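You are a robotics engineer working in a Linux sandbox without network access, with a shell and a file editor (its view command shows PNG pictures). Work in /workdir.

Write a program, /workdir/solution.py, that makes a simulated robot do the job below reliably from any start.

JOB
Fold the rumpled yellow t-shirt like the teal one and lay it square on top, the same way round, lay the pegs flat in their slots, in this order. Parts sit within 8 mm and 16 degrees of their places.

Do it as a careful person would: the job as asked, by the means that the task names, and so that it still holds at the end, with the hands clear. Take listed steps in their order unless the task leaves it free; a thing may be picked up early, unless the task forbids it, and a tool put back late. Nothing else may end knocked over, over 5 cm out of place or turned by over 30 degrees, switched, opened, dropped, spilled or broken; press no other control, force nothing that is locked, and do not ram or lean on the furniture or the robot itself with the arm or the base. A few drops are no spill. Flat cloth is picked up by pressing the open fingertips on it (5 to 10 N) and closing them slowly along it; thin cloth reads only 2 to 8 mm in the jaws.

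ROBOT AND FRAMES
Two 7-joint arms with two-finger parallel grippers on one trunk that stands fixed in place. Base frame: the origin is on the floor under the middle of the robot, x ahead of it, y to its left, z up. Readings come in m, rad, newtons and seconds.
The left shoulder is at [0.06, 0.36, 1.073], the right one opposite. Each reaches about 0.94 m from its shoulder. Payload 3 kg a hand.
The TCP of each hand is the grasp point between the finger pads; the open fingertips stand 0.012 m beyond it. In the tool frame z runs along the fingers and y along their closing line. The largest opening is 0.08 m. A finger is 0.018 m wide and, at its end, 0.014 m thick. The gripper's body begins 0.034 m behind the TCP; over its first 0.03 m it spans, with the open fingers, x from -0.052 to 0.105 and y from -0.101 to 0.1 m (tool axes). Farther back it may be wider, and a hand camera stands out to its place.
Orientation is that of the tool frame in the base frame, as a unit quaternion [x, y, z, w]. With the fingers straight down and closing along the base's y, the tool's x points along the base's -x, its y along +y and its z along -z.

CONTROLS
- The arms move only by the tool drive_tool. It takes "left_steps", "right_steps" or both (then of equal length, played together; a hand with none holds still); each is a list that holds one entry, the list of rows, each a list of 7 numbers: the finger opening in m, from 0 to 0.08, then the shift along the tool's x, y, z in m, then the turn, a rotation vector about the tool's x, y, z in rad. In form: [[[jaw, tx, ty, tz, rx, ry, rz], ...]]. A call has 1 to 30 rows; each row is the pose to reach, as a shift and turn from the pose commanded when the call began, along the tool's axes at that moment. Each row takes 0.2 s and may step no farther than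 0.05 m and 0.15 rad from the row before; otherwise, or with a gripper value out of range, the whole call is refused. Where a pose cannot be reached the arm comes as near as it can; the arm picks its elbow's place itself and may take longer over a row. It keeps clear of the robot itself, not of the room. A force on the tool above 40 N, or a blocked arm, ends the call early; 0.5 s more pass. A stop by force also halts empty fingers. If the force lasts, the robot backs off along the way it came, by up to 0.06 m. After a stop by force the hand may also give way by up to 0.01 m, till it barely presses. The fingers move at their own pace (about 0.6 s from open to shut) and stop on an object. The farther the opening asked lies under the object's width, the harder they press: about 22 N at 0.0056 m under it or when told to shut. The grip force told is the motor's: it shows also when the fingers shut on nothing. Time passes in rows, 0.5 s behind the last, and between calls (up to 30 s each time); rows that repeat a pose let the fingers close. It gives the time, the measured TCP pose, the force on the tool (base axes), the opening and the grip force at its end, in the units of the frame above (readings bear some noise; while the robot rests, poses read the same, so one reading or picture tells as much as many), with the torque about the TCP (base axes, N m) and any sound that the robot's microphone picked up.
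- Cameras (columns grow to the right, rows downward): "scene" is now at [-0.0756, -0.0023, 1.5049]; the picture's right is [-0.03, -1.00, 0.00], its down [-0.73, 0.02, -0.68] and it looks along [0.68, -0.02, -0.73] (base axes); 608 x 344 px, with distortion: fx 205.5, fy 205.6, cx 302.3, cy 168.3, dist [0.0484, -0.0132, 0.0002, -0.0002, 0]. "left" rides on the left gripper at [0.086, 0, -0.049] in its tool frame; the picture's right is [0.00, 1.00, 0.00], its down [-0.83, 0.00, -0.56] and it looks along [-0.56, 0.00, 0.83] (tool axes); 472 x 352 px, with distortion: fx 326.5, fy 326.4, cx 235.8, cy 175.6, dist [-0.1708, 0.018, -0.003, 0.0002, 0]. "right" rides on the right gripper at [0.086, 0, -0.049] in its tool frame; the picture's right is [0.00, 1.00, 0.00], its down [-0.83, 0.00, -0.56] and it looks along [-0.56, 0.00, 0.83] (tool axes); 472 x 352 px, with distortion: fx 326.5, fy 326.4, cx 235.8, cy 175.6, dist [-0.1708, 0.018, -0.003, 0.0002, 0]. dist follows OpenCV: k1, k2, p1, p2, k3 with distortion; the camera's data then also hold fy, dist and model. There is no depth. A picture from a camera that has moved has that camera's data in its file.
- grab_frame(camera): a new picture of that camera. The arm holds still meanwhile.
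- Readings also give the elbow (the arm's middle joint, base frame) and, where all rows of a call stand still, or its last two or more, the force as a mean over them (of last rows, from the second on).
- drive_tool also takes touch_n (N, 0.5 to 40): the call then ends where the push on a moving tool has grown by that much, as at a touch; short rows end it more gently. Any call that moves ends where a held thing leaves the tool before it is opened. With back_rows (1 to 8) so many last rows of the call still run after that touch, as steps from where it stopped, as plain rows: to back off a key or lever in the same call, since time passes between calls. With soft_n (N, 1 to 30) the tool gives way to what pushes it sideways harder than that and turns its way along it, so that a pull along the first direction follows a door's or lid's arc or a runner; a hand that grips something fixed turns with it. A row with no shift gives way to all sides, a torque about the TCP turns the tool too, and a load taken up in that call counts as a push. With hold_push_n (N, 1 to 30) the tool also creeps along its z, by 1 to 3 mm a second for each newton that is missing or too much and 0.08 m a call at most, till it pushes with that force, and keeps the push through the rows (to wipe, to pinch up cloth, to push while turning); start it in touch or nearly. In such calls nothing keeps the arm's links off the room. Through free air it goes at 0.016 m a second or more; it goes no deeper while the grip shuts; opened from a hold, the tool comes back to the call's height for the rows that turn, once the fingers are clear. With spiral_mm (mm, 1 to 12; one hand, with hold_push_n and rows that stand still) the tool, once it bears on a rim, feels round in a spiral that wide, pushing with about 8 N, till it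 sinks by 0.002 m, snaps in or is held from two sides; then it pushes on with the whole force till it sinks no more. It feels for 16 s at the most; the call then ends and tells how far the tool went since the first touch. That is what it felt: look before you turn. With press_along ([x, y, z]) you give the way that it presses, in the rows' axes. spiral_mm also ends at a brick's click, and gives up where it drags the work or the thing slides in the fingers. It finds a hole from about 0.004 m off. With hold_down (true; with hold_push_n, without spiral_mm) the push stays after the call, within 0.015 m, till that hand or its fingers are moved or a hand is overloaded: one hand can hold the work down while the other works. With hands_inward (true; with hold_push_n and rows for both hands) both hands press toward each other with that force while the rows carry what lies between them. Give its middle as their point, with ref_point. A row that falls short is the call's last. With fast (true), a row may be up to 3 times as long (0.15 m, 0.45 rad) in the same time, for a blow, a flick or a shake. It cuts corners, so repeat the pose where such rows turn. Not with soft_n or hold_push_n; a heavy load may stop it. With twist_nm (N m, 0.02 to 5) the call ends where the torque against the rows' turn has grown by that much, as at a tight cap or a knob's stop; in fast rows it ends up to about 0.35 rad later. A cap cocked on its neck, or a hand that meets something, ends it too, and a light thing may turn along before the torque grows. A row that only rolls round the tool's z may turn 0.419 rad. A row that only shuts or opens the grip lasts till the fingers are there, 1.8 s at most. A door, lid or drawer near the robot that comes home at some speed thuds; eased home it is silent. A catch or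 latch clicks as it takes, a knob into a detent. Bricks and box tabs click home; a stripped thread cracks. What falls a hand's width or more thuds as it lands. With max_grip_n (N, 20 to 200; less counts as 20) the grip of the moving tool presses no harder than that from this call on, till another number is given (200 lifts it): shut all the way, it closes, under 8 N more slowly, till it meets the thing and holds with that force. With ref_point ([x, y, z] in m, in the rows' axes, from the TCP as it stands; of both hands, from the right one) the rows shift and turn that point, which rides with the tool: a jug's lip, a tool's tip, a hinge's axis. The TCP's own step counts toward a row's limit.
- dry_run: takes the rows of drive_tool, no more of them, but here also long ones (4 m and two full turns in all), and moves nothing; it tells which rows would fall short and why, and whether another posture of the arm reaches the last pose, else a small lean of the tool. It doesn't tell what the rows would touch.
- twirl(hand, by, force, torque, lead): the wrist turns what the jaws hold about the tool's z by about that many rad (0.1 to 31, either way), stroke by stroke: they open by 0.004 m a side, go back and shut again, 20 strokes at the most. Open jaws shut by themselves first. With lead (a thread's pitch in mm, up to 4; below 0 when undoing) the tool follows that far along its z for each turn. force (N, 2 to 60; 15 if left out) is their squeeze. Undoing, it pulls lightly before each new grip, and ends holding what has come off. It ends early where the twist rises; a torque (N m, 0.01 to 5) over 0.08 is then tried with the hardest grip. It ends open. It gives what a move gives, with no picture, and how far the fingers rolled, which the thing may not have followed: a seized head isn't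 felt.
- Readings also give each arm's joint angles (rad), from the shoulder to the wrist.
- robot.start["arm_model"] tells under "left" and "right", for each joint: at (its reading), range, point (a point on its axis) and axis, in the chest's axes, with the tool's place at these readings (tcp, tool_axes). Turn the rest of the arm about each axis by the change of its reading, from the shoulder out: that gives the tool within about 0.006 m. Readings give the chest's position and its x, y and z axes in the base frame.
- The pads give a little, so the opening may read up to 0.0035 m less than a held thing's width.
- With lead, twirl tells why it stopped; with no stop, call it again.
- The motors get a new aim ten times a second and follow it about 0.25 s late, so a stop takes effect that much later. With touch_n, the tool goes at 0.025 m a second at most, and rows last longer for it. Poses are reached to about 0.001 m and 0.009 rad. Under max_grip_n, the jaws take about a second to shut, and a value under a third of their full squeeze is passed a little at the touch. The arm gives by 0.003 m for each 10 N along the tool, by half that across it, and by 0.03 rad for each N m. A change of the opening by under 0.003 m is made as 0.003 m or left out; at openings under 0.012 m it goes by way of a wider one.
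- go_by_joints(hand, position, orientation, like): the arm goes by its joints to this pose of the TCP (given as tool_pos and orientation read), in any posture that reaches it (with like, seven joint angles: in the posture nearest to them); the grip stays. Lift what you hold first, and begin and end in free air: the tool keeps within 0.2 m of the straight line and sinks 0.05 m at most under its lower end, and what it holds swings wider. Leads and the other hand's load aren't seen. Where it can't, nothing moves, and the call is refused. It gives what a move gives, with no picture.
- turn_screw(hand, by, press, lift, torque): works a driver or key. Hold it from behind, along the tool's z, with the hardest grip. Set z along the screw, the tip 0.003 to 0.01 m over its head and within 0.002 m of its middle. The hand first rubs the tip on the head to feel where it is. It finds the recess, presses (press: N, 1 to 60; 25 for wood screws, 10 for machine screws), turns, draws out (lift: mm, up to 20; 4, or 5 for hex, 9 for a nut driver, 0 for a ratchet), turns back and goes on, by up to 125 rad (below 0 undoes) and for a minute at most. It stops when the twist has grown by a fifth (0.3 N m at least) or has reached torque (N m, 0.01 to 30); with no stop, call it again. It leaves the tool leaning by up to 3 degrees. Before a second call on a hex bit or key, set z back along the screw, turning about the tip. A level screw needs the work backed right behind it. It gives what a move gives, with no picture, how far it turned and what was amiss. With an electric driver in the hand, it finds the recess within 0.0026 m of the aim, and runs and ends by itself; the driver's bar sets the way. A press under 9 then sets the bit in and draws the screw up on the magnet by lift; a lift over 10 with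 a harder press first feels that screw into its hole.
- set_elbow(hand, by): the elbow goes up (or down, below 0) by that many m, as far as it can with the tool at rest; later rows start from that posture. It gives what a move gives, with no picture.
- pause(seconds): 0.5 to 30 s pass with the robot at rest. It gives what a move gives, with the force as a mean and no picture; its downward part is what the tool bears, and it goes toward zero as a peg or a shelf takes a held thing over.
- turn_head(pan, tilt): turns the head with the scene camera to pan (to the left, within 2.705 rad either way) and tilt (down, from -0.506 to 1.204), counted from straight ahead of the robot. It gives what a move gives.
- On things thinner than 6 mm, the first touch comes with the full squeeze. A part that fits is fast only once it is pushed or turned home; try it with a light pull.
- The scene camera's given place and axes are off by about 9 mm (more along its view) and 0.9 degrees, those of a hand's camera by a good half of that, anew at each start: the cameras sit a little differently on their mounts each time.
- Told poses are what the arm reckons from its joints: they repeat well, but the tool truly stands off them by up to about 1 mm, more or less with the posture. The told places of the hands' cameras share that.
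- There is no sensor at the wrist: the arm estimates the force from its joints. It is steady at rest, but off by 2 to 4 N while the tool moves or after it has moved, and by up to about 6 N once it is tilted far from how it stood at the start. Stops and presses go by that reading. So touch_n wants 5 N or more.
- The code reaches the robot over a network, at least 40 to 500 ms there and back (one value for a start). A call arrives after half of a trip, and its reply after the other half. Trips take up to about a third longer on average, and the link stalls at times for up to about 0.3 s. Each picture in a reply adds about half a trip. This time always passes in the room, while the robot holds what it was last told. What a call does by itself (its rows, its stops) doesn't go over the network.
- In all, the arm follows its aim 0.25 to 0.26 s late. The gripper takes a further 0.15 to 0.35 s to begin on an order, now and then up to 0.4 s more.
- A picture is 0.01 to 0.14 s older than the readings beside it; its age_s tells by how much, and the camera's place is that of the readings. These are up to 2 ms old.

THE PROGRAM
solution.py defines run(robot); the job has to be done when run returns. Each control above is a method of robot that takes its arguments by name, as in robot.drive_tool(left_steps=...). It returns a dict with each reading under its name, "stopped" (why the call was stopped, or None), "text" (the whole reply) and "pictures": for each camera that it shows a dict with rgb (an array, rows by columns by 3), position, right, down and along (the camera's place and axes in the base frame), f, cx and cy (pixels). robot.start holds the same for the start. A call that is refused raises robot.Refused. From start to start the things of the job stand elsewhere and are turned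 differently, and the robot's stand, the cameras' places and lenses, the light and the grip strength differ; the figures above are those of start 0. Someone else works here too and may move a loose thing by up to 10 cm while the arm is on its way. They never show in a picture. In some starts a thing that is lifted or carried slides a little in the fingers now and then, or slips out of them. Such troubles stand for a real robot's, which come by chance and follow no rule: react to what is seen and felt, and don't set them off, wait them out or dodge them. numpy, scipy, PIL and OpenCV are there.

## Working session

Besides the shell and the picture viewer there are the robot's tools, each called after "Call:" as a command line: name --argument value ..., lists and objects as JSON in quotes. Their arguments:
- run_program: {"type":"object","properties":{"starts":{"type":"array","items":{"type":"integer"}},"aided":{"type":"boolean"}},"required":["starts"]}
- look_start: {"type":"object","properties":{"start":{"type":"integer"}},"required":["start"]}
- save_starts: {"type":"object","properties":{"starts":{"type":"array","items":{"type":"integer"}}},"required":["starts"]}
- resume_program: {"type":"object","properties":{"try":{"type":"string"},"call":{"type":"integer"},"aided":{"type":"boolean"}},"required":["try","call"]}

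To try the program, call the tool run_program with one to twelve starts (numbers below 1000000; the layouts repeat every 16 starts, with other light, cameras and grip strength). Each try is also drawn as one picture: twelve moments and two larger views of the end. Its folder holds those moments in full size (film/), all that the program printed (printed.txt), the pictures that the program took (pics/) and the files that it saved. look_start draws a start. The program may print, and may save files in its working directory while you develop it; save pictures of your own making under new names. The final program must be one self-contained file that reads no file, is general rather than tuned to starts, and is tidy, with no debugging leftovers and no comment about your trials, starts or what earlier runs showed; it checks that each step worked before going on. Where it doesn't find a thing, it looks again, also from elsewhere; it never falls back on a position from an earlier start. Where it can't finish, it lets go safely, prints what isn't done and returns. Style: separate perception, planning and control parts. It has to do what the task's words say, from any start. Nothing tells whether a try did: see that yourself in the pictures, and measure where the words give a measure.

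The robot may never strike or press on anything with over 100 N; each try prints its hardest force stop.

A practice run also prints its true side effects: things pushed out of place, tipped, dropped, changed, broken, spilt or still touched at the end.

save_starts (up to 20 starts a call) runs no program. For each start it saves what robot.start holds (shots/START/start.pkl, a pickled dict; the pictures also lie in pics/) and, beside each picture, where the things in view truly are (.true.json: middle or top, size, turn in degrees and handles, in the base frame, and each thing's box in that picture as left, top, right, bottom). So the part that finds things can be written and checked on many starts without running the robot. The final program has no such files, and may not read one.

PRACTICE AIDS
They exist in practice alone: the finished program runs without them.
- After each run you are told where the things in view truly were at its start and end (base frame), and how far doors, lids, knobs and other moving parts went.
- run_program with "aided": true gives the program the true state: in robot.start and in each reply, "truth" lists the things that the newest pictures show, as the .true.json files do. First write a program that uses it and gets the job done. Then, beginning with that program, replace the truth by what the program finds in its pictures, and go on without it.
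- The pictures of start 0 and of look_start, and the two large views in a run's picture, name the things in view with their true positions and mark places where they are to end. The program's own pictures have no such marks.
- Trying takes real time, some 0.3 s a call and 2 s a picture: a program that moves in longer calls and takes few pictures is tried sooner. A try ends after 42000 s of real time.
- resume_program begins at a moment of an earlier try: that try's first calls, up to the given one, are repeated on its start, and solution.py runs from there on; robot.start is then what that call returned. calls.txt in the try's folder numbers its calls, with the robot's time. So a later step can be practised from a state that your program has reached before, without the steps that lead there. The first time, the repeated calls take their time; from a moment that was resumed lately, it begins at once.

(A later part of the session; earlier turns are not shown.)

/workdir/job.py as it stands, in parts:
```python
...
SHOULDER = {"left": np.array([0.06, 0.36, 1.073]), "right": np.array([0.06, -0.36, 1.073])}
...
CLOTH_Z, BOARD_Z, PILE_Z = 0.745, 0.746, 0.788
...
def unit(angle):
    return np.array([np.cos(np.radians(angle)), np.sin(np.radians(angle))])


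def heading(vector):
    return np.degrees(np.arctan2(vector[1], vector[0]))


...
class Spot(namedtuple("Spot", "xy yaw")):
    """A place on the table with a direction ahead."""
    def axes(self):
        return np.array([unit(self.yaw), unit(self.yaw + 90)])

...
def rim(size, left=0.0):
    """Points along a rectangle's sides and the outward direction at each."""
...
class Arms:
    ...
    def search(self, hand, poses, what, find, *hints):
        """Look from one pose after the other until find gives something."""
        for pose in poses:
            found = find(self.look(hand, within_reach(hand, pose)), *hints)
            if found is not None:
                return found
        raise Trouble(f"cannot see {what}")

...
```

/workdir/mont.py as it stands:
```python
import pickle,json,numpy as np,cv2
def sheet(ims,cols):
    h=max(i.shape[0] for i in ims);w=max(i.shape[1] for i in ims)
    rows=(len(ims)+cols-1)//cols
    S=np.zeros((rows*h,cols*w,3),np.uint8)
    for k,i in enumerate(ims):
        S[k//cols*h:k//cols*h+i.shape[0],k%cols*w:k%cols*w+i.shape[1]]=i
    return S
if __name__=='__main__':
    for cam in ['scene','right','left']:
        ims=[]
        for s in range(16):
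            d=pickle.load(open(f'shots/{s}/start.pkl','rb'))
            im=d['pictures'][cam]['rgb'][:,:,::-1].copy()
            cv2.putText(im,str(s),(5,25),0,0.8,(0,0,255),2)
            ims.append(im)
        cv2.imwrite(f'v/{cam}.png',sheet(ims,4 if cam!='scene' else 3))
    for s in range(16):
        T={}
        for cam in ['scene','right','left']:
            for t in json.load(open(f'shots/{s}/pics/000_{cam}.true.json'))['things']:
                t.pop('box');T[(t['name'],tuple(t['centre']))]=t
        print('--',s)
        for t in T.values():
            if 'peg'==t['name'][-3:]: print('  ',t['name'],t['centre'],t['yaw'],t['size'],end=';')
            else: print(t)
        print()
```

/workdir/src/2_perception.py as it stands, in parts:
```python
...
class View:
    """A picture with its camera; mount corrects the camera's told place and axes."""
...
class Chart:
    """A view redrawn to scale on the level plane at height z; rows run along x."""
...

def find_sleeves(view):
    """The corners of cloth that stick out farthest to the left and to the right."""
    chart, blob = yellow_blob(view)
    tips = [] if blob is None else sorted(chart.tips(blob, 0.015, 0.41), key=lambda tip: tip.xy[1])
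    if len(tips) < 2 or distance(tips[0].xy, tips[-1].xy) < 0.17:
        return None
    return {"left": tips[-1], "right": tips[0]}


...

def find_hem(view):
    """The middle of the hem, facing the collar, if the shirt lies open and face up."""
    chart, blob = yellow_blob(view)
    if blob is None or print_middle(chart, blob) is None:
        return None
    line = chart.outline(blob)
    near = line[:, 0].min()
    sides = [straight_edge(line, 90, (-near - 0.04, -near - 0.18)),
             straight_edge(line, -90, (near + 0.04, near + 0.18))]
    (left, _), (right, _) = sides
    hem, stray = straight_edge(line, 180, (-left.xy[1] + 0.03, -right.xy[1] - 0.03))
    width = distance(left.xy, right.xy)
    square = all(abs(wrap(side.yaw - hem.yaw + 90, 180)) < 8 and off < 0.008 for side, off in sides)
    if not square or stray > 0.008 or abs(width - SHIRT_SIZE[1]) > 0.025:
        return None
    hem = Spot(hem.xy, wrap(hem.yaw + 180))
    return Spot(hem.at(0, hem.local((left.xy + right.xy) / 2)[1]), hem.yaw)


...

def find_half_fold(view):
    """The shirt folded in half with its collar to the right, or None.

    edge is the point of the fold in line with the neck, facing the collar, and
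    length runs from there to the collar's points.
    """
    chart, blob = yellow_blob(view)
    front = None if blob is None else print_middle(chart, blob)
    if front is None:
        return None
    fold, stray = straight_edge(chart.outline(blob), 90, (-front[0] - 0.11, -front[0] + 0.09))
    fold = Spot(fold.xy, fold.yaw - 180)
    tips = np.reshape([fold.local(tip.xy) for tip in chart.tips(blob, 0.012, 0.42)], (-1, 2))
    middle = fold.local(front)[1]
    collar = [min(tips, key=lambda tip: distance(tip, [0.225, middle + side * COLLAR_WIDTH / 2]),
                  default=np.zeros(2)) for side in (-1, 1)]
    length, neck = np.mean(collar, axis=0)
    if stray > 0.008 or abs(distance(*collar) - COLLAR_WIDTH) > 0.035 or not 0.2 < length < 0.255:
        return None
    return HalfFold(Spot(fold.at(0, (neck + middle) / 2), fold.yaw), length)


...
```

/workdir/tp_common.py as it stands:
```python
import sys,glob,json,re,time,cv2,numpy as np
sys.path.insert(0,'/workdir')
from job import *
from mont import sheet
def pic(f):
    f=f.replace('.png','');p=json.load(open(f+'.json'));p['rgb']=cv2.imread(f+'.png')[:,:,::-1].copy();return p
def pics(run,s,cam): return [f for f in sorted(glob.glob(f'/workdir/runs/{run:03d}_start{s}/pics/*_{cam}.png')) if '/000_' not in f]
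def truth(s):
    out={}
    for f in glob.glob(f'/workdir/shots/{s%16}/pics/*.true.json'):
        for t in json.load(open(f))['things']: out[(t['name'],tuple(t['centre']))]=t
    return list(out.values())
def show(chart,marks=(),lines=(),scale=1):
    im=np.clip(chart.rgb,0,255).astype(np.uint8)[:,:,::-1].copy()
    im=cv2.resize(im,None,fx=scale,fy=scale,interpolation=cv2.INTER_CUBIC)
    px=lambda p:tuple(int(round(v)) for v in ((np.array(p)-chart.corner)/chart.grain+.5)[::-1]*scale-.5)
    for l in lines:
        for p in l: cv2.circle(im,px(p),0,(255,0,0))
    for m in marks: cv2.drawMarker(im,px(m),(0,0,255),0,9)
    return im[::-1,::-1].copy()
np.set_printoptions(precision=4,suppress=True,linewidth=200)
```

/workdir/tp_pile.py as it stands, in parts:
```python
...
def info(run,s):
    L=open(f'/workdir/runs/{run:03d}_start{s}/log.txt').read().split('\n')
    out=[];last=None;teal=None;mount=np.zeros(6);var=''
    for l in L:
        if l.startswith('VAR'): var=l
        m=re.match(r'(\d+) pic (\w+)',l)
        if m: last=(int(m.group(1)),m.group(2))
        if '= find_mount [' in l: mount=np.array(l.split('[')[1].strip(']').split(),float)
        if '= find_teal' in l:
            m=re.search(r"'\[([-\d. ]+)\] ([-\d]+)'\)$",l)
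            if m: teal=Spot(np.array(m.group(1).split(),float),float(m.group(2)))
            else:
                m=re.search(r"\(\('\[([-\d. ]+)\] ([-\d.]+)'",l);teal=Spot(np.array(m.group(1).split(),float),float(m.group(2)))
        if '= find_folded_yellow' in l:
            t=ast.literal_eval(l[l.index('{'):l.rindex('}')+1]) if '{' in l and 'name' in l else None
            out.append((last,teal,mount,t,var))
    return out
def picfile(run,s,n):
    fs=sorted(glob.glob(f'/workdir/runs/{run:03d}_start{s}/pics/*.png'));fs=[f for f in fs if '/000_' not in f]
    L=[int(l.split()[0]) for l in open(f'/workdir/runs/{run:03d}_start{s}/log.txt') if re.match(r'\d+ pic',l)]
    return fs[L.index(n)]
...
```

Call:
run_program --starts '[0,2,5,9,12,15]' --aided true

```text
start 0: the program ran to its end; ended at 76 s after 39 calls; force stops 0; side effects: pile board was pushed out of place; picture: runs/023_start0/film.png
truly, at the start (base frame, m): yellow t-shirt middle [0.821, -0.126, 0.772], its own corners (two of the hem, then the upper outer ends) [[0.742, -0.13, 0.741], [0.814, -0.122, 0.741], [0.87, -0.224, 0.741], [0.766, -0.049, 0.741]], the middle of its top edge [0.905, -0.148, 0.745], 21% lying open; peg holder middle [0.862, 0.3, 0.753], turned -92.0 degrees; red peg middle [0.747, 0.37, 0.754], turned -8.0 degrees; red peg middle [0.745, 0.304, 0.754], turned -178.0 degrees; red peg middle [0.742, 0.238, 0.754], turned 3.0 degrees; red peg middle [0.643, 0.348, 0.754], turned 167.0 degrees; red peg middle [0.64, 0.268, 0.754], turned -16.0 degrees; cork mat middle [0.757, 0.304, 0.743], turned -92.0 degrees
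truly, at the end (base frame, m): yellow t-shirt middle [0.748, -0.143, 0.762], its own corners (two of the hem, then the upper outer ends) [[0.664, -0.153, 0.741], [0.741, -0.158, 0.741], [0.81, -0.223, 0.761], [0.665, -0.037, 0.741]], the middle of its top edge [0.866, -0.154, 0.742], 25% lying open; peg holder middle [0.862, 0.3, 0.753], turned -92.0 degrees; red peg middle [0.747, 0.37, 0.754], turned -8.0 degrees; red peg middle [0.745, 0.304, 0.754], turned -178.0 degrees; red peg middle [0.742, 0.238, 0.754], turned 3.0 degrees; red peg middle [0.643, 0.348, 0.754], turned 167.0 degrees; red peg middle [0.64, 0.268, 0.754], turned -16.0 degrees; folded teal t-shirt middle [0.707, -0.313, 0.777], turned -99.0 degrees; folded red t-shirt middle [0.705, -0.315, 0.756], turned -101.0 degrees; white laundry board middle [0.705, -0.309, 0.743], turned -100.0 degrees
truly, parts that move: hall door lever turns from 0 (shut) to 40 (open) degrees: -0 at the start, -0 to -0 on the way, -0 at the end

start 2: the program ran to its end; ended at 29 s after 16 calls; force stops 0; side effects: pile board was pushed out of place; picture: runs/023_start2/film.png
truly, at the start (base frame, m): yellow t-shirt middle [0.821, -0.126, 0.772], its own corners (two of the hem, then the upper outer ends) [[0.742, -0.13, 0.741], [0.814, -0.122, 0.741], [0.87, -0.224, 0.741], [0.766, -0.049, 0.741]], the middle of its top edge [0.905, -0.148, 0.745], 21% lying open; peg holder middle [0.863, 0.295, 0.753], turned -90.0 degrees; red peg middle [0.746, 0.361, 0.754], turned -6.0 degrees; red peg middle [0.746, 0.295, 0.754], turned -176.0 degrees; red peg middle [0.746, 0.229, 0.754], turned 5.0 degrees; red peg middle [0.643, 0.335, 0.754], turned 169.0 degrees; red peg middle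 [0.643, 0.255, 0.754], turned -14.0 degrees; cork mat middle [0.758, 0.295, 0.743], turned -90.0 degrees
truly, at the end (base frame, m): yellow t-shirt middle [0.822, -0.124, 0.772], its own corners (two of the hem, then the upper outer ends) [[0.742, -0.13, 0.741], [0.814, -0.122, 0.741], [0.879, -0.212, 0.754], [0.766, -0.049, 0.741]], the middle of its top edge [0.905, -0.148, 0.745], 20% lying open; peg holder middle [0.863, 0.295, 0.753], turned -90.0 degrees; red peg middle [0.746, 0.361, 0.754], turned -6.0 degrees; red peg middle [0.746, 0.295, 0.754], turned -176.0 degrees; red peg middle [0.746, 0.229, 0.754], turned 5.0 degrees; red peg middle [0.643, 0.335, 0.754], turned 169.0 degrees; red peg middle [0.643, 0.255, 0.754], turned -14.0 degrees; folded teal t-shirt middle [0.739, -0.307, 0.777], turned -95.0 degrees; folded red t-shirt middle [0.737, -0.308, 0.756], turned -98.0 degrees; white laundry board middle [0.736, -0.303, 0.743], turned -96.0 degrees

start 5: the program ran to its end; ended at 31 s after 16 calls; force stops 0; side effects: pile board was pushed out of place; picture: runs/023_start5/film.png
truly, at the start (base frame, m): yellow t-shirt middle [0.821, -0.126, 0.772], its own corners (two of the hem, then the upper outer ends) [[0.742, -0.13, 0.741], [0.814, -0.122, 0.741], [0.87, -0.224, 0.741], [0.766, -0.049, 0.741]], the middle of its top edge [0.905, -0.148, 0.745], 21% lying open; peg holder middle [0.863, 0.29, 0.753], turned -90.0 degrees; red peg middle [0.746, 0.356, 0.754], turned -6.0 degrees; red peg middle [0.746, 0.29, 0.754], turned -176.0 degrees; red peg middle [0.746, 0.224, 0.754], turned 5.0 degrees; red peg middle [0.643, 0.33, 0.754], turned 169.0 degrees; red peg middle [0.643, 0.25, 0.754], turned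 -14.0 degrees
truly, at the end (base frame, m): yellow t-shirt middle [0.821, -0.123, 0.772], its own corners (two of the hem, then the upper outer ends) [[0.742, -0.13, 0.741], [0.814, -0.122, 0.741], [0.867, -0.22, 0.741], [0.766, -0.049, 0.741]], the middle of its top edge [0.905, -0.148, 0.745], 20% lying open; peg holder middle [0.863, 0.29, 0.753], turned -90.0 degrees; red peg middle [0.746, 0.356, 0.754], turned -6.0 degrees; red peg middle [0.746, 0.29, 0.754], turned -176.0 degrees; red peg middle [0.746, 0.224, 0.754], turned 5.0 degrees; red peg middle [0.643, 0.33, 0.754], turned 169.0 degrees; red peg middle [0.643, 0.25, 0.754], turned -14.0 degrees; folded teal t-shirt middle [0.703, -0.297, 0.777], turned -87.0 degrees; folded red t-shirt middle [0.703, -0.293, 0.756], turned -89.0 degrees; white laundry board middle [0.7, -0.294, 0.743], turned -88.0 degrees
truly, parts that move: hall door lever turns from 0 (shut) to 40 (open) degrees: -0 at the start, -0 to -0 on the way, -0 at the end

start 9: the program ran to its end; ended at 28 s after 16 calls; force stops 0; side effects: pile board was pushed out of place; picture: runs/023_start9/film.png
truly, at the start (base frame, m): yellow t-shirt middle [0.821, -0.126, 0.772], its own corners (two of the hem, then the upper outer ends) [[0.742, -0.13, 0.741], [0.814, -0.122, 0.741], [0.87, -0.224, 0.741], [0.766, -0.049, 0.741]], the middle of its top edge [0.905, -0.148, 0.745], 21% lying open; peg holder middle [0.857, 0.293, 0.753], turned -96.0 degrees; red peg middle [0.748, 0.371, 0.754], turned -12.0 degrees; red peg middle [0.74, 0.305, 0.754], turned 178.0 degrees; red peg middle [0.733, 0.239, 0.754], turned -1.0 degrees; red peg middle [0.642, 0.356, 0.754], turned 163.0 degrees; red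 peg middle [0.634, 0.276, 0.754], turned -20.0 degrees
truly, at the end (base frame, m): yellow t-shirt middle [0.821, -0.123, 0.772], its own corners (two of the hem, then the upper outer ends) [[0.742, -0.13, 0.741], [0.814, -0.122, 0.741], [0.873, -0.213, 0.741], [0.766, -0.049, 0.741]], the middle of its top edge [0.905, -0.148, 0.745], 20% lying open; peg holder middle [0.857, 0.293, 0.753], turned -96.0 degrees; red peg middle [0.748, 0.371, 0.754], turned -12.0 degrees; red peg middle [0.74, 0.305, 0.754], turned 178.0 degrees; red peg middle [0.733, 0.239, 0.754], turned -1.0 degrees; red peg middle [0.642, 0.356, 0.754], turned 163.0 degrees; red peg middle [0.634, 0.276, 0.754], turned -20.0 degrees; folded teal t-shirt middle [0.719, -0.3, 0.777], turned -90.0 degrees; folded red t-shirt middle [0.717, -0.297, 0.756], turned -93.0 degrees; white laundry board middle [0.716, -0.296, 0.743], turned -91.0 degrees

start 12: the program ran to its end; ended at 67 s after 39 calls; force stops 0; side effects: pile board was pushed out of place; picture: runs/023_start12/film.png
truly, at the start (base frame, m): yellow t-shirt middle [0.821, -0.126, 0.772], its own corners (two of the hem, then the upper outer ends) [[0.742, -0.13, 0.741], [0.814, -0.122, 0.741], [0.87, -0.225, 0.741], [0.766, -0.049, 0.741]], the middle of its top edge [0.905, -0.149, 0.745], 21% lying open; peg holder middle [0.863, 0.295, 0.753], turned -90.0 degrees; red peg middle [0.746, 0.361, 0.754], turned -6.0 degrees; red peg middle [0.746, 0.295, 0.754], turned -176.0 degrees; red peg middle [0.746, 0.229, 0.754], turned 5.0 degrees; red peg middle [0.643, 0.335, 0.754], turned 169.0 degrees; red peg middle [0.643, 0.255, 0.754], turned -14.0 degrees; cork mat middle [0.758, 0.295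, 0.743], turned -90.0 degrees
truly, at the end (base frame, m): yellow t-shirt middle [0.736, -0.131, 0.762], its own corners (two of the hem, then the upper outer ends) [[0.654, -0.145, 0.741], [0.728, -0.152, 0.742], [0.784, -0.201, 0.762], [0.66, -0.016, 0.741]], the middle of its top edge [0.853, -0.149, 0.744], 24% lying open; peg holder middle [0.863, 0.295, 0.753], turned -90.0 degrees; red peg middle [0.746, 0.361, 0.754], turned -6.0 degrees; red peg middle [0.746, 0.295, 0.754], turned -176.0 degrees; red peg middle [0.746, 0.229, 0.754], turned 5.0 degrees; red peg middle [0.643, 0.335, 0.754], turned 169.0 degrees; red peg middle [0.643, 0.255, 0.754], turned -14.0 degrees; folded teal t-shirt middle [0.713, -0.301, 0.777], turned -91.0 degrees; folded red t-shirt middle [0.712, -0.299, 0.756], turned -93.0 degrees; white laundry board middle [0.71, -0.297, 0.743], turned -92.0 degrees

start 15: the program ran to its end; ended at 28 s after 16 calls; force stops 0; side effects: pile board was pushed out of place; picture: runs/023_start15/film.png
truly, at the start (base frame, m): yellow t-shirt middle [0.821, -0.126, 0.772], its own corners (two of the hem, then the upper outer ends) [[0.742, -0.13, 0.741], [0.814, -0.122, 0.741], [0.87, -0.225, 0.741], [0.766, -0.049, 0.741]], the middle of its top edge [0.905, -0.149, 0.745], 21% lying open; peg holder middle [0.863, 0.295, 0.753], turned -90.0 degrees; red peg middle [0.746, 0.361, 0.754], turned -6.0 degrees; red peg middle [0.746, 0.295, 0.754], turned -176.0 degrees; red peg middle [0.746, 0.229, 0.754], turned 5.0 degrees; red peg middle [0.643, 0.335, 0.754], turned 169.0 degrees; red peg middle [0.643, 0.255, 0.754], turned -14.0 degrees
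truly, at the end (base frame, m): yellow t-shirt middle [0.822, -0.124, 0.772], its own corners (two of the hem, then the upper outer ends) [[0.742, -0.13, 0.741], [0.814, -0.122, 0.741], [0.873, -0.215, 0.741], [0.766, -0.049, 0.741]], the middle of its top edge [0.905, -0.149, 0.745], 20% lying open; peg holder middle [0.863, 0.295, 0.753], turned -90.0 degrees; red peg middle [0.746, 0.361, 0.754], turned -6.0 degrees; red peg middle [0.746, 0.295, 0.754], turned -176.0 degrees; red peg middle [0.746, 0.229, 0.754], turned 5.0 degrees; red peg middle [0.643, 0.335, 0.754], turned 169.0 degrees; red peg middle [0.643, 0.255, 0.754], turned -14.0 degrees; folded teal t-shirt middle [0.716, -0.304, 0.777], turned -93.0 degrees; folded red t-shirt middle [0.715, -0.304, 0.756], turned -95.0 degrees; white laundry board middle [0.714, -0.301, 0.743], turned -94.0 degrees
truly, parts that move: hall door lever turns from 0 (shut) to 40 (open) degrees: -0 at the start, -0 to -0 on the way, -0 at the end
```

```bash
cd /workdir && for s in 0 2 5 9 12 15; do echo == $s; grep "^B\|OFF\|Trouble\|stopped" runs/023_start$s/log.txt | cut -c1-170; done
```

```text
== 0
OFF -0.02 slip 0.5
B 1 0 [0.779 -0.449] -4.0 want [0.759 -0.448] -3.8 err [0.020 0.000] -0
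B 1 0 [0.782 -0.401] -4.0 want [0.740 -0.398] -4.5 err [0.043 0.001] 0
B 1 0 [0.785 -0.356] -6.0 want [0.720 -0.349] -5.2 err [0.066 -0.001] -1
B 1 0 [0.790 -0.310] -8.0 want [0.700 -0.300] -6.0 err [0.091 -0.001] -2
OFF -0.03 slip 0.04
B -1 0 [0.781 -0.353] -10.0 want [0.787 -0.357] -6.8 err [-0.007 0.003] -3
B -1 0 [0.772 -0.395] -12.0 want [0.784 -0.403] -5.5 err [-0.013 0.007] -6
B -1 0 [0.759 -0.446] -14.0 want [0.782 -0.450] -4.2 err [-0.023 0.003] -10
B -1 0 [0.755 -0.492] -13.0 want [0.779 -0.497] -3.0 err [-0.024 0.004] -10
OFF -0.039 slip 0.24
B 1 0.5 [0.755 -0.437] -2.0 want [0.747 -0.443] 2.9 err [0.008 0.005] -5
B 1 0.5 [0.738 -0.391] 5.0 want [0.729 -0.396] 10.5 err [0.010 0.003] -6
B 1 0.5 [0.716 -0.346] 3.0 want [0.710 -0.349] 6.4 err [0.006 0.002] -3
B 1 0.5 [0.703 -0.302] -8.0 want [0.700 -0.300] -6.0 err [0.003 -0.002] -2
OFF -0.038 slip 0.25
    raise Trouble(f"the {hand} hand did not arrive")
job.Trouble: the right hand did not arrive
== 2
OFF -0.016 slip 0.19
B 1 0 [0.728 -0.455] -1.0 want [0.721 -0.455] -1.5 err [0.007 -0.000] 0
B 1 0 [0.730 -0.403] -3.0 want [0.714 -0.403] -3.0 err [0.016 0.001] 0
B 1 0 [0.732 -0.354] -4.0 want [0.707 -0.351] -4.5 err [0.025 -0.001] 0
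B 1 0 [0.736 -0.303] -6.0 want [0.700 -0.300] -6.0 err [0.036 0.001] 0
OFF -0.009 slip 0.01
    raise Trouble(f"the {hand} hand did not arrive")
job.Trouble: the right hand did not arrive
== 5
OFF -0.022 slip 0.29
B 1 0.5 [0.768 -0.397] 11.0 want [0.761 -0.405] 15.8 err [0.009 0.005] -5
B 1 0.5 [0.740 -0.372] 20.0 want [0.738 -0.371] 20.4 err [0.001 -0.002] -0
B 1 0.5 [0.723 -0.333] 14.0 want [0.716 -0.337] 11.8 err [0.007 0.002] 2
B 1 0.5 [0.700 -0.294] 2.0 want [0.702 -0.299] -6.0 err [-0.003 0.004] 8
OFF -0.03 slip 0.24
    raise Trouble(f"the {hand} hand did not arrive")
job.Trouble: the right hand did not arrive
== 9
OFF -0.046 slip 0.32
B 1 0.5 [0.774 -0.426] -5.0 want [0.762 -0.437] 0.8 err [0.012 0.011] -6
B 1 0.5 [0.745 -0.387] 10.0 want [0.742 -0.391] 10.4 err [0.004 0.003] -0
B 1 0.5 [0.733 -0.344] 9.0 want [0.720 -0.346] 6.8 err [0.013 0.000] 2
B 1 0.5 [0.716 -0.296] -1.0 want [0.707 -0.298] -6.0 err [0.008 0.002] 5
OFF -0.007 slip 0.24
    raise Trouble(f"the {hand} hand did not arrive")
job.Trouble: the right hand did not arrive
== 12
OFF -0.024 slip 0.61
B 1 0 [0.788 -0.442] -6.0 want [0.766 -0.438] -6.0 err [0.022 -0.002] 0
B 1 0 [0.792 -0.397] -6.0 want [0.744 -0.392] -6.0 err [0.048 0.000] 0
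B 1 0 [0.796 -0.354] -6.0 want [0.722 -0.346] -6.0 err [0.074 -0.000] 0
B 1 0 [0.800 -0.313] -9.0 want [0.700 -0.300] -6.0 err [0.101 -0.002] -3
OFF -0.044 slip 0.06
B -1 0 [0.794 -0.354] -10.0 want [0.797 -0.356] -8.2 err [-0.003 0.001] -2
B -1 0 [0.787 -0.398] -10.0 want [0.794 -0.398] -7.5 err [-0.007 -0.000] -2
B -1 0 [0.781 -0.440] -11.0 want [0.791 -0.441] -6.8 err [-0.010 0.000] -4
B -1 0 [0.774 -0.484] -11.0 want [0.788 -0.484] -6.0 err [-0.014 -0.001] -5
OFF -0.035 slip 0.29
B 1 0.5 [0.773 -0.426] 0.0 want [0.762 -0.436] 6.1 err [0.012 0.009] -6
B 1 0.5 [0.749 -0.382] 8.0 want [0.740 -0.391] 13.9 err [0.011 0.007] -6
B 1 0.5 [0.724 -0.346] 9.0 want [0.717 -0.347] 8.6 err [0.007 -0.000] 0
B 1 0.5 [0.710 -0.297] -2.0 want [0.703 -0.299] -6.0 err [0.007 0.003] 4
OFF -0.026 slip 0.25
    raise Trouble(f"the {hand} hand did not arrive")
job.Trouble: the right hand did not arrive
== 15
OFF -0.036 slip 0.19
B 1 0.5 [0.738 -0.447] -4.0 want [0.732 -0.450] -1.9 err [0.006 0.003] -2
B 1 0.5 [0.724 -0.401] 5.0 want [0.720 -0.400] 5.4 err [0.004 -0.001] -0
B 1 0.5 [0.718 -0.350] 4.0 want [0.707 -0.351] 3.1 err [0.011 0.000] 1
B 1 0.5 [0.714 -0.301] -4.0 want [0.700 -0.300] -6.0 err [0.014 0.000] 2
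OFF -0.002 slip 0.14
    raise Trouble(f"the {hand} hand did not arrive")
job.Trouble: the right hand did not arrive
```

```bash
cd /workdir; for s in 28 25 31 21 18 19; do echo == $s; grep -m1 find_sleeves runs/022_start$s/log.txt; grep "^2[12] " runs/022_start$s/log.txt | cut -c1-170; done; cat > tp_open.py <<'EOF'
# rectified pictures that were given to a finder: tp_open.py run finder starts...
from tp_common import *
from tp_pile import picfile
run=int(sys.argv[1]);name=sys.argv[2];ims=[]
for s in map(int,sys.argv[3:]):
    mount=np.zeros(6)
    for l in open(f'runs/{run:03d}_start{s}/log.txt'):
        m=re.match(r'(\d+) pic (\w+)',l)
        if m: n=int(m.group(1))
        if '= find_mount [' in l: mount=np.array(l.split('[')[1].strip(']\n').split(),float)
        if '= '+name in l:
            mid,r={'find_hem':((0.76,-0.05),0.28),'find_half_fold':((0.70,0.04),0.22),'find_sleeves':((0.82,-0.13),0.16)}[name]
            c=Chart(View(pic(picfile(run,s,n)),mount),CLOTH_Z,mid,r,r/120);im=show(c);cv2.putText(im,str(s),(5,20),0,0.7,(0,0,255),2);ims.append(im);break
cv2.imwrite('v/a.png',sheet(ims,6))
EOF
python3 tp_open.py 22 find_hem 28 25 31 21 18 19
```

```text
== 28
  = find_sleeves ['[0.748 -0.027] -59.0', '[0.880 -0.247] 97.4']
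21 t38 spread_shirt>pinch 3r  |l [0.757 -0.045 0.758] o0.0027 f7 e0.19 |r [0.876 -0.226 0.757] o0.0023 f7 e-0.29
22 t44 spread_shirt>carry 23r  |l [0.627 0.155 0.882] o0.0027 f-2 e0.28 |r [0.627 -0.277 0.881] o0.0023 f-0 e-0.32
== 25
  = find_sleeves ['[0.749 -0.027] -60.2', '[0.880 -0.248] 93.6']
21 t31 spread_shirt>pinch 3r  |l [0.758 -0.045 0.758] o0.0031 f6 e0.19 |r [0.877 -0.227 0.756] o0.0024 f6 e-0.31
22 t36 spread_shirt>carry 23r  |l [0.627 0.155 0.880] o0.0031 f-0 e0.27 |r [0.628 -0.276 0.881] o0.0024 f-1 e-0.34
== 31
  = find_sleeves ['[0.748 -0.028] -61.0', '[0.879 -0.249] 94.7']
21 t32 spread_shirt>pinch 3r  |l [0.757 -0.047 0.758] o0.0030 f6 e0.19 |r [0.876 -0.227 0.756] o0.0028 f7 e-0.30
22 t37 spread_shirt>carry 23r  |l [0.628 0.155 0.881] o0.0030 f0 e0.27 |r [0.627 -0.274 0.881] o0.0028 f1 e-0.32
== 21
  = find_sleeves ['[0.751 -0.026] -62.4', '[0.876 -0.247] 79.9']
21 t32 spread_shirt>pinch 3r  |l [0.760 -0.045 0.759] o0.0031 f8 e0.20 |r [0.877 -0.225 0.757] o0.0027 f8 e-0.30
22 t37 spread_shirt>carry 23r  |l [0.628 0.156 0.879] o0.0027 f1 e0.28 |r [0.628 -0.275 0.880] o0.0027 f1 e-0.33
== 18
  = find_sleeves ['[0.751 -0.028] -61.7', '[0.882 -0.249] 95.9']
21 t30 spread_shirt>pinch 3r  |l [0.760 -0.047 0.758] o0.0029 f6 e0.20 |r [0.878 -0.228 0.757] o0.0023 f7 e-0.31
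22 t35 spread_shirt>carry 23r  |l [0.627 0.155 0.879] o0.0027 f-1 e0.28 |r [0.627 -0.275 0.881] o0.0025 f2 e-0.34
== 19
  = find_sleeves ['[0.750 -0.029] -58.8', '[0.879 -0.248] 90.3']
21 t34 spread_shirt>pinch 3r  |l [0.759 -0.046 0.758] o0.0032 f7 e0.19 |r [0.878 -0.226 0.756] o0.0026 f6 e-0.30
22 t40 spread_shirt>carry 23r  |l [0.628 0.155 0.881] o0.0032 f-0 e0.28 |r [0.628 -0.276 0.882] o0.0026 f-0 e-0.32
```

View /workdir/v/a.png

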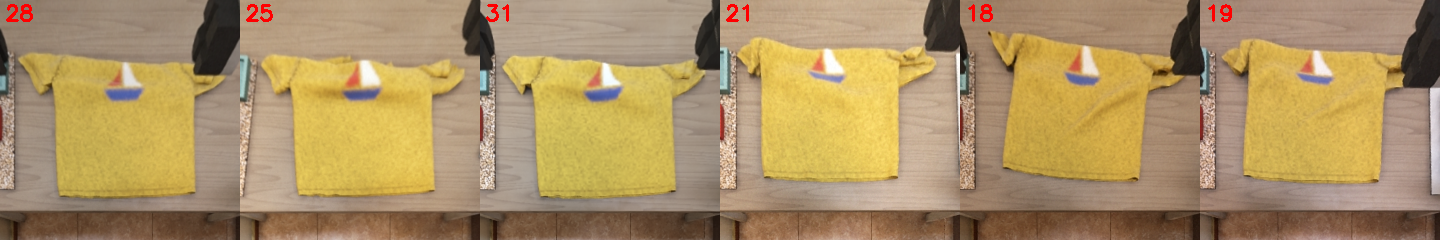

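```bash
cd /workdir && sed -n 1,45p runs/018_start0/solution.py | cut -c1-220; grep -n "def pinch" -A14 dev.py | cut -c1-220; for s in 0 1 2 3; do head -c 900 runs/018_start$s/log.txt; echo; done
```

```text
import sys; sys.path.insert(0,'/workdir')
from dev import *
def run(robot):
    log_to_file()
    try: work(robot)
    except Exception:
        import traceback;print(traceback.format_exc())
def work(robot):
    b = Bot(robot); s=start_no()%16; print(time.strftime('%X'))
    b.move(right=([0.62,-0.45,1.08],grot(0,-15)));rep=robot.grab_frame(camera='right');bd0=thing(rep,'white');print(bd0)
    b.move(left=([0.64,-0.04,1.02],grot(-15,-10)));b.grab('left')
    RL=grot(-30,18);RR=grot(10,20)
    b.jaw={'left':.035,'right':.035}
    b.move(left=([0.70,0.0,0.92],RL),right=([0.82,-0.24,0.92],RR))
    b.grab('left');b.grab('right')
    pinch2(b,{'left':((0.762,-0.043),RL),'right':((0.875,-0.222),RR)},0.035,n=1)
    yc=-0.06
    def both(x,z,w,lean,yaw=25): return ([x,yc+w/2,z],grot(-yaw,lean)),([x,yc-w/2,z],grot(yaw,lean))
    path(b,[(([0.74,0.0,0.85],RL),([0.82,-0.24,0.85],RR)),both(0.58,1.15,0.36,15),both(0.48,1.12,0.43,10),both(0.50,0.98,0.43,10),both(0.66,0.86,0.43,10,15),both(0.87,0.80,0.42,25,5)])
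    b.grip(left=0.04,right=0.04);b.jaw['left']=0.08
    b.move(left=[([0.83,0.15,0.92],None),([0.54,-0.02,1.12],grot(0,-10))],right=[([0.83,-0.27,0.92],None),([0.60,-0.38,1.0],grot(0,0))])
    b.grab('left')
    c=np.array(b.truth['own_corners'])[:2,:2];c=c[np.argsort(-c[:,1])];print(b.truth)
    u=(c[0]-c[1])/np.linalg.norm(c[0]-c[1]);v=np.array([u[1],-u[0]]);yaw=np.degrees(np.arctan2(v[1],v[0]));mid=c.mean(0)
    def go(W,**k):
        rep=path(b,W,**k)
        if np.linalg.norm(b.pose('left')[0]-W[-1][0][0])>0.02: print('FELL SHORT')
    def pinch_pair(l,r,op,via,push=7):
        b.jaw={h:op for h in H};up=lambda p,z:(p[0]+[0,0,z],p[1]);l=fit('left',*l);r=fit('right',*r)
        b.move(left=via[0]+[up(l,0.06),up(l,0.012),up(l,0.003)],right=via[1]+[up(r,0.06),up(r,0.012),up(r,0.003)])
        b.rows({h:[(*b.pose(h),op)]+[(*b.pose(h),op*(1-k/2)) for k in range(1,3)] for h in H},hold_push_n=push)
    d=0.28;m=mid+v*0.203
    l,r=pair(m,0.755,yaw+90,d,0,0,0);pinch_pair(l,r,0.04,([],[]))
    d=0.277
    go([pair(m-v*0.02,0.90,yaw+90,d,0,0,0),pair((0.70,-0.05),1.08,90,d,0,0,0),pair((0.68,-0.05),1.08,45,d,0,10,0),pair((0.683,-0.07),1.04,0,d,-10,18,15)])
    go([pair((0.683,y),z,0,d,-10,15,ro) for y,z,ro in[(-0.075,0.96,20),(0.04,0.84,(15,25)),(0.15,0.775,(10,25))]],step=0.03)
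    b.grip(left=0.03,right=0.03)
    b.move(**{h:(b.pose(h)[0]+[0,0.015,0.08],None) for h in H})
    b.jaw={h:0.08 for h in H}
    b.move(right=[([0.50,0.0,0.88],None),([0.55,-0.2,1.0],grot(0,-15)),([0.62,-0.45,1.0],grot(-45,-8))])
    b.move(left=([0.60,0.05,1.08],grot(0,-15)))
    cam=b.grab('left');neck=np.array(b.truth['neck'][:2]);print(b.truth)
    P=ymask(cam);xs=np.arange(max(neck[0]-0.1,0.58),neck[0]+0.12,0.01);ys=[P[abs(P[:,0]-x)<0.003,1].max() for x in xs];k,y0=np.polyfit(xs,ys,1)
    a=np.degrees(np.arctan(k));u=unit(a);v=unit(a-90);ln=(neck-np.array([0,y0]))@v;print('fold',a,y0+k*neck[0],'len',ln)
    def push(bd,to,psi2,side,yo,lean):
83:def pinch(b,g,opening=0.04,z=0.74,n=4,push=7,above=0.06):
84-    for h in g:b.jaw[h]=opening
85-    b.move(**{h:[(tip_pose(xy,R,z+0.006)[0]+np.array([0,0,above]),R),tip_pose(xy,R,z+0.006)] for h,(xy,R) in g.items()})
86-    b.rows({h:[(*b.pose(h),opening)]*4+[(*b.pose(h),opening*(1-k/n)) for k in range(1,n+1)] for h in g},hold_push_n=push)
87-def log_to_file():
88-    sys.stdout=open('log.txt','w',buffering=1)
89:def pinch2(b,g,opening=0.04,z=0.74,mode='push',n=2,push=7,above=0.05,depth=0.0):
90-    for h in g:b.jaw[h]=opening[h] if isinstance(opening,dict) else opening
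91-    op=dict(b.jaw)
92-    up=np.array([0,0,above])
93-    if mode=='push':
94-        b.move(**{h:[(tip_pose(xy,R,z)[0]+up,R),tip_pose(xy,R,z+0.012),tip_pose(xy,R,z+0.003)] for h,(xy,R) in g.items()})
95-        b.rows({h:[(*b.pose(h),op[h])]+[(*b.pose(h),op[h]*(1-k/n)) for k in range(1,n+1)] for h in g},hold_push_n=push)
96-    else:
97-        b.move(**{h:[(tip_pose(xy,R,z)[0]+up,R),tip_pose(xy,R,z+0.012),tip_pose(xy,R,z+0.003),tip_pose(xy,R,z-depth)] for h,(xy,R) in g.items()})
98-        b.grip(n,**{h:0 for h in g})
99-def survey(b,h='right',x=0.5,y=-0.12,z=1.2,lean=-8):
100-    b.move(**{h:([x,y,z],grot(0,lean))});return b.grab(h)
101-def stretch(h,p,R):
102-    z=R[:,2];d=np.array(p)-0.207*z-np.r_[SH[h],1.073];al=d@z
103-    return np.hypot(al,np.sqrt(max(d@d-al*al,0))-0.088)
00:53:03
[2.7] 10 rows 8s   | r [ 0.62  -0.451  1.08 ] err 1mm 0deg F[-0.1, -0.1, 0.1] o0.0799 e-0.36,1.36
{'name': 'white laundry board', 'centre': [0.779, -0.497, 0.743], 'size': [0.23, 0.28, 0.006], 'yaw': -93.0, 'tilt': 0, 'foot_top_z': [0.74, 0.746]}
[5.8] 9 rows 7s   | l [ 0.64  -0.04   1.019] err 1mm 0deg F[-0.7, 0.0, 1.2] o0.0799 e0.24,1.27
[9.4] 8 rows 9s   | l [ 0.7  -0.    0.92] err 1mm 0deg F[0.4, 1.1, 1.1] o0.0353 e0.28,1.28 | r [ 0.822 -0.242  0.92 ] err 2mm 0deg F[1.0, -0.1, -1.0] o0.035 e-0.30,1.26
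[13.1] 6 rows 65s   | l [ 0.759 -0.042  0.759] err 2mm 0deg F[-0.1, -0.4, 3.2] o0.0355 e0.23,1.13 | r [ 0.871 -0.222  0.758] err 1mm 0deg F[0.2, -0.3, 1.1] o0.035 e-0.29,1.11
[15.9] 2 rows 134s  {'hold_push_n': 7} | l [ 0.76  -0.042  0.759] err 1mm 0deg F[-0.2, -0.3, 7.0] o0.0029 e0.23,1.12 | r [ 0.873 -0.22   0.757] err 3mm 1deg F[-0.8, 0.8, 7.8] o0.0026 e-0.29,1.10
[23.4] 29 
00:52:20
[2.3] 8 rows 6s   | r [ 0.62  -0.45   1.081] err 1mm 0deg F[0.4, 0.5, -0.2] o0.0801 e-0.37,1.36
{'name': 'white laundry board', 'centre': [0.753, -0.458, 0.743], 'size': [0.23, 0.28, 0.006], 'yaw': -72.0, 'tilt': 0, 'foot_top_z': [0.74, 0.746]}
[5.5] 9 rows 8s   | l [ 0.64  -0.041  1.02 ] err 1mm 0deg F[-0.3, 1.0, -1.4] o0.0801 e0.24,1.27
[9.2] 8 rows 8s   | l [0.7   0.    0.921] err 1mm 0deg F[0.1, 1.2, -2.4] o0.035 e0.27,1.28 | r [ 0.82  -0.24   0.921] err 1mm 0deg F[1.7, -0.3, 0.4] o0.0347 e-0.31,1.26
[12.3] 6 rows 32s   | l [ 0.758 -0.041  0.758] err 1mm 0deg F[-0.9, 0.2, 1.0] o0.035 e0.23,1.13 | r [ 0.872 -0.223  0.758] err 1mm 0deg F[2.9, 1.6, 2.6] o0.0347 e-0.30,1.11
[14.8] 2 rows 113s  {'hold_push_n': 7} | l [ 0.76  -0.042  0.757] err 2mm 0deg F[-2.4, 1.9, 7.7] o0.0024 e0.23,1.12 | r [ 0.874 -0.222  0.757] err 2mm 1deg F[-0.7, 1.9, 7.2] o0.0021 e-0.30,1.10
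[22.2] 29 rows
00:53:04
[2.5] 10 rows 6s   | r [ 0.619 -0.45   1.08 ] err 1mm 0deg F[0.2, -0.1, -1.1] o0.0799 e-0.37,1.36
{'name': 'white laundry board', 'centre': [0.728, -0.506, 0.743], 'size': [0.23, 0.28, 0.006], 'yaw': -90.0, 'tilt': 0, 'foot_top_z': [0.74, 0.746]}
[5.3] 10 rows 7s   | l [ 0.64  -0.041  1.02 ] err 1mm 0deg F[1.5, -1.6, 0.1] o0.0799 e0.24,1.27
[8.3] 8 rows 7s   | l [ 0.7  -0.    0.92] err 1mm 0deg F[0.5, 1.7, 0.3] o0.0346 e0.27,1.28 | r [ 0.82  -0.241  0.919] err 2mm 0deg F[-0.8, -1.3, 0.5] o0.0351 e-0.31,1.26
[10.3] 6 rows 32s   | l [ 0.759 -0.041  0.758] err 1mm 0deg F[0.4, -0.6, 2.7] o0.0348 e0.22,1.13 | r [ 0.872 -0.222  0.758] err 1mm 0deg F[-0.4, -0.4, 2.7] o0.0351 e-0.30,1.11
[12.1] 2 rows 85s  {'hold_push_n': 7} | l [ 0.759 -0.042  0.757] err 1mm 0deg F[-0.7, 1.3, 5.6] o0.0027 e0.22,1.12 | r [ 0.873 -0.222  0.757] err 2mm 0deg F[-1.7, 0.4, 6.9] o0.0024 e-0.30,1.11
[19.2] 29
00:52:21
[2.9] 10 rows 7s   | r [ 0.621 -0.45   1.08 ] err 1mm 0deg F[-0.7, 2.3, 1.1] o0.08 e-0.37,1.36
{'name': 'white laundry board', 'centre': [0.726, -0.423, 0.743], 'size': [0.23, 0.28, 0.006], 'yaw': -89.0, 'tilt': 0, 'foot_top_z': [0.74, 0.746]}
[7.1] 10 rows 10s   | l [ 0.641 -0.039  1.021] err 2mm 0deg F[1.8, 0.0, 0.4] o0.08 e0.24,1.27
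[11.2] 8 rows 9s   | l [ 0.7   -0.002  0.919] err 2mm 0deg F[-0.3, 2.4, -1.1] o0.0347 e0.27,1.28 | r [ 0.82  -0.241  0.92 ] err 1mm 0deg F[-2.0, 2.2, 0.6] o0.035 e-0.30,1.26
[15.3] 6 rows 57s   | l [ 0.758 -0.041  0.758] err 1mm 0deg F[0.7, 1.2, 2.2] o0.0347 e0.22,1.13 | r [ 0.872 -0.221  0.758] err 2mm 0deg F[-0.9, 0.9, 3.6] o0.035 e-0.29,1.11
[18.3] 2 rows 147s  {'hold_push_n': 7} | l [ 0.76  -0.043  0.757] err 2mm 0deg F[-1.5, 2.0, 6.4] o0.0028 e0.22,1.12 | r [ 0.873 -0.22   0.758] err 2mm 1deg F[-2.7, 2.7, 7.2] o0.0028 e-0.29,1.11
[25.3] 29 ro
```

```bash
cd /workdir && python3 - <<'EOF'
from tp_common import *
from tp_pile import picfile
ims=[]
for s in (28,):
    mount=np.array([l for l in open(f'runs/022_start{s}/log.txt') if 'find_mount' in l][0].split('[')[1].strip(']\n').split(),float)
    for n,m,mid,r in((13,mount,(0.82,-0.13),0.15),(16,mount,(0.77,-0.06),0.075),(18,np.zeros(6),(0.87,-0.21),0.075)):
        c=Chart(View(pic(picfile(22,s,n)),m),CLOTH_Z,mid,r,r/220)
        marks=[];
        for xy,h in(((0.7575,-0.045),'left'),((0.877,-0.227),'right')):
            yaw=heading(np.array(xy)-SHOULDER[h][:2]);sp=Spot(np.array(xy)+0.004*unit(yaw),yaw)
            marks.append(np.concatenate([rim(np.array([0.018,0.014]),k*0.0245)[0]@sp.axes()+sp.xy for k in(-1,1)]))
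        ims.append(show(c,[(0.742,-0.13),(0.814,-0.122),(0.87,-0.224),(0.766,-0.049),(0.905,-0.148)],marks))
cv2.imwrite('v/a.png',sheet(ims,3))
EOF
```

```text
(no output)
```

View /workdir/v/a.png

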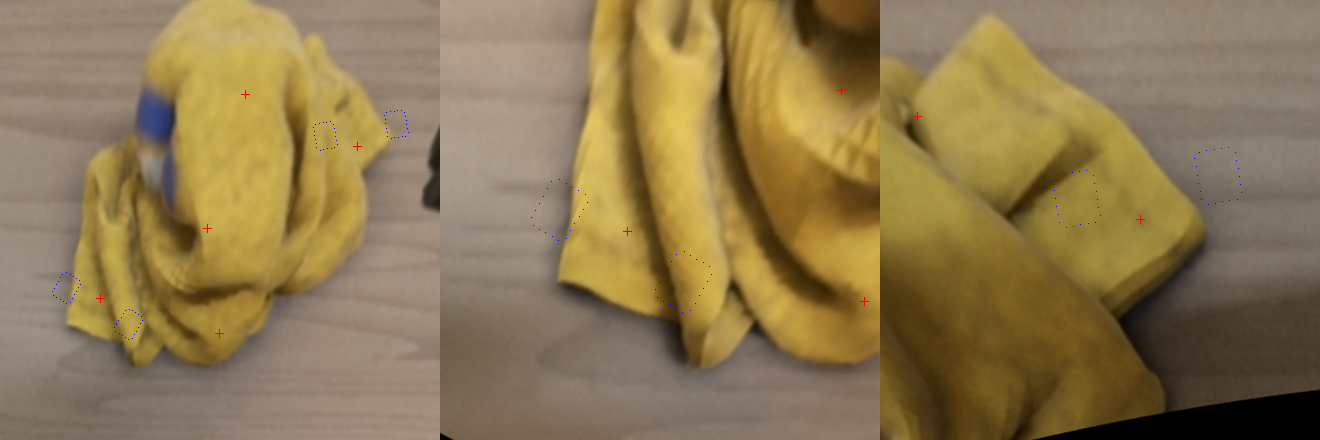

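```bash
cd /workdir && python3 - <<'EOF'
import glob,re,ast
for run in (11,14,15,18):
    out=[]
    for f in sorted(glob.glob(f'runs/{run:03d}_start*/log.txt')):
        T=open(f).read()
        p=re.search(r"hold_push_n': 7\} \| l \[ *([-\d.]+) +([-\d.]+).*?o([\d.]+).*?\| r \[ *([-\d.]+) +([-\d.]+).*?o([\d.]+)",T)
        m=re.search(r"'own_corners': (\[\[.*?\]\]).*?'neck': (\[.*?\])",T[p.end():]) if p else None
        if m:
            c=ast.literal_eval(m.group(1));n=ast.literal_eval(m.group(2))
            out.append('%s l%s,%s r%s,%s hem %.3f %.3f neck %.3f'%(f.split('start')[1].split('/')[0],p.group(1)[2:],p.group(2)[3:],p.group(4)[2:],p.group(5)[3:],(c[0][0]+c[1][0])/2,(c[0][1]+c[1][1])/2,n[0]))
    print(run,*out,sep='\n  ')
EOF
```

```text
11
  0 l76,042 r873,222 hem 0.587 -0.065 neck 0.789
  1 l761,042 r873,222 hem 0.591 -0.071 neck 0.795
  10 l76,042 r874,222 hem 0.582 -0.057 neck 0.786
  11 l759,042 r873,22 hem 0.585 -0.060 neck 0.794
  2 l76,041 r874,22 hem 0.593 -0.068 neck 0.793
  3 l76,042 r873,221 hem 0.588 -0.068 neck 0.789
  4 l759,042 r873,222 hem 0.583 -0.064 neck 0.794
  5 l76,044 r873,224 hem 0.585 -0.064 neck 0.895
  6 l76,042 r872,221 hem 0.587 -0.066 neck 0.876
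  7 l759,042 r873,221 hem 0.591 -0.074 neck 0.818
  8 l759,042 r874,221 hem 0.587 -0.061 neck 0.893
  9 l76,042 r873,221 hem 0.594 -0.070 neck 0.804
14
15
  0 l759,042 r875,22 hem 0.693 -0.017 neck 0.675
  1 l76,042 r874,222 hem 0.693 -0.011 neck 0.675
  10 l76,042 r874,221 hem 0.692 -0.004 neck 0.672
  11 l76,042 r874,221 hem 0.710 -0.021 neck 0.686
  2 l76,042 r873,221 hem 0.696 -0.029 neck 0.671
  3 l76,043 r873,222 hem 0.697 -0.023 neck 0.685
  4 l759,043 r873,222 hem 0.707 -0.014 neck 0.678
  5 l761,043 r873,221 hem 0.699 -0.009 neck 0.681
  6 l76,043 r872,221 hem 0.700 -0.007 neck 0.679
  7 l759,042 r874,222 hem 0.705 -0.024 neck 0.660
  8 l759,042 r874,221 hem 0.694 -0.020 neck 0.683
  9 l76,042 r873,221 hem 0.694 -0.023 neck 0.687
18
  0 l76,042 r873,22 hem 0.575 -0.063 neck 0.866
  1 l76,042 r874,222 hem 0.581 -0.072 neck 0.777
  10 l76,043 r873,221 hem 0.579 -0.067 neck 0.790
  11 l76,042 r874,222 hem 0.581 -0.070 neck 0.784
  2 l759,042 r873,222 hem 0.581 -0.069 neck 0.786
  3 l76,043 r873,22 hem 0.577 -0.067 neck 0.779
  4 l76,043 r874,222 hem 0.577 -0.069 neck 0.787
  5 l76,043 r873,222 hem 0.583 -0.075 neck 0.800
  6 l76,042 r872,222 hem 0.577 -0.065 neck 0.843
  7 l761,043 r873,221 hem 0.579 -0.070 neck 0.792
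  8 l76,042 r872,221 hem 0.577 -0.065 neck 0.861
  9 l76,044 r873,222 hem 0.575 -0.071 neck 0.783
```

```bash
cd /workdir && grep -c TROUBLE runs/022_start*/log.txt; grep TROUBLE runs/022_start{25,28,21,31}/log.txt | head; grep "^30 " runs/022_start*/log.txt | cut -c1-175; python3 tp_open.py 22 find_half_fold 28 25 31 21 19
```

```text
runs/022_start18/log.txt:3
runs/022_start19/log.txt:3
runs/022_start21/log.txt:0
runs/022_start25/log.txt:0
runs/022_start28/log.txt:0
runs/022_start31/log.txt:0
runs/022_start18/log.txt:30 t61 halve_shirt>pinch 3r  |l [0.844 0.092 0.759] o0.0003 f6 e0.22 |r [0.819 -0.186 0.756] o0.0036 f8 e-0.30
runs/022_start19/log.txt:30 t67 halve_shirt>pinch 3r  |l [0.826 0.100 0.757] o0.0024 f7 e0.22 |r [0.818 -0.178 0.756] o0.0046 f7 e-0.29
runs/022_start21/log.txt:30 t55 halve_shirt>pinch 3r  |l [0.827 0.111 0.758] o0.0020 f6 e0.23 |r [0.822 -0.169 0.757] o0.0034 f6 e-0.29
runs/022_start25/log.txt:30 t57 halve_shirt>pinch 3r  |l [0.787 0.081 0.755] o0.0039 f6 e0.21 |r [0.794 -0.198 0.757] o0.0022 f7 e-0.31
runs/022_start28/log.txt:30 t66 halve_shirt>pinch 3r  |l [0.783 0.078 0.754] o0.0047 f7 e0.21 |r [0.789 -0.201 0.756] o0.0031 f6 e-0.30
runs/022_start31/log.txt:30 t56 halve_shirt>pinch 3r  |l [0.782 0.079 0.755] o0.0044 f7 e0.21 |r [0.791 -0.200 0.756] o0.0035 f7 e-0.30
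```

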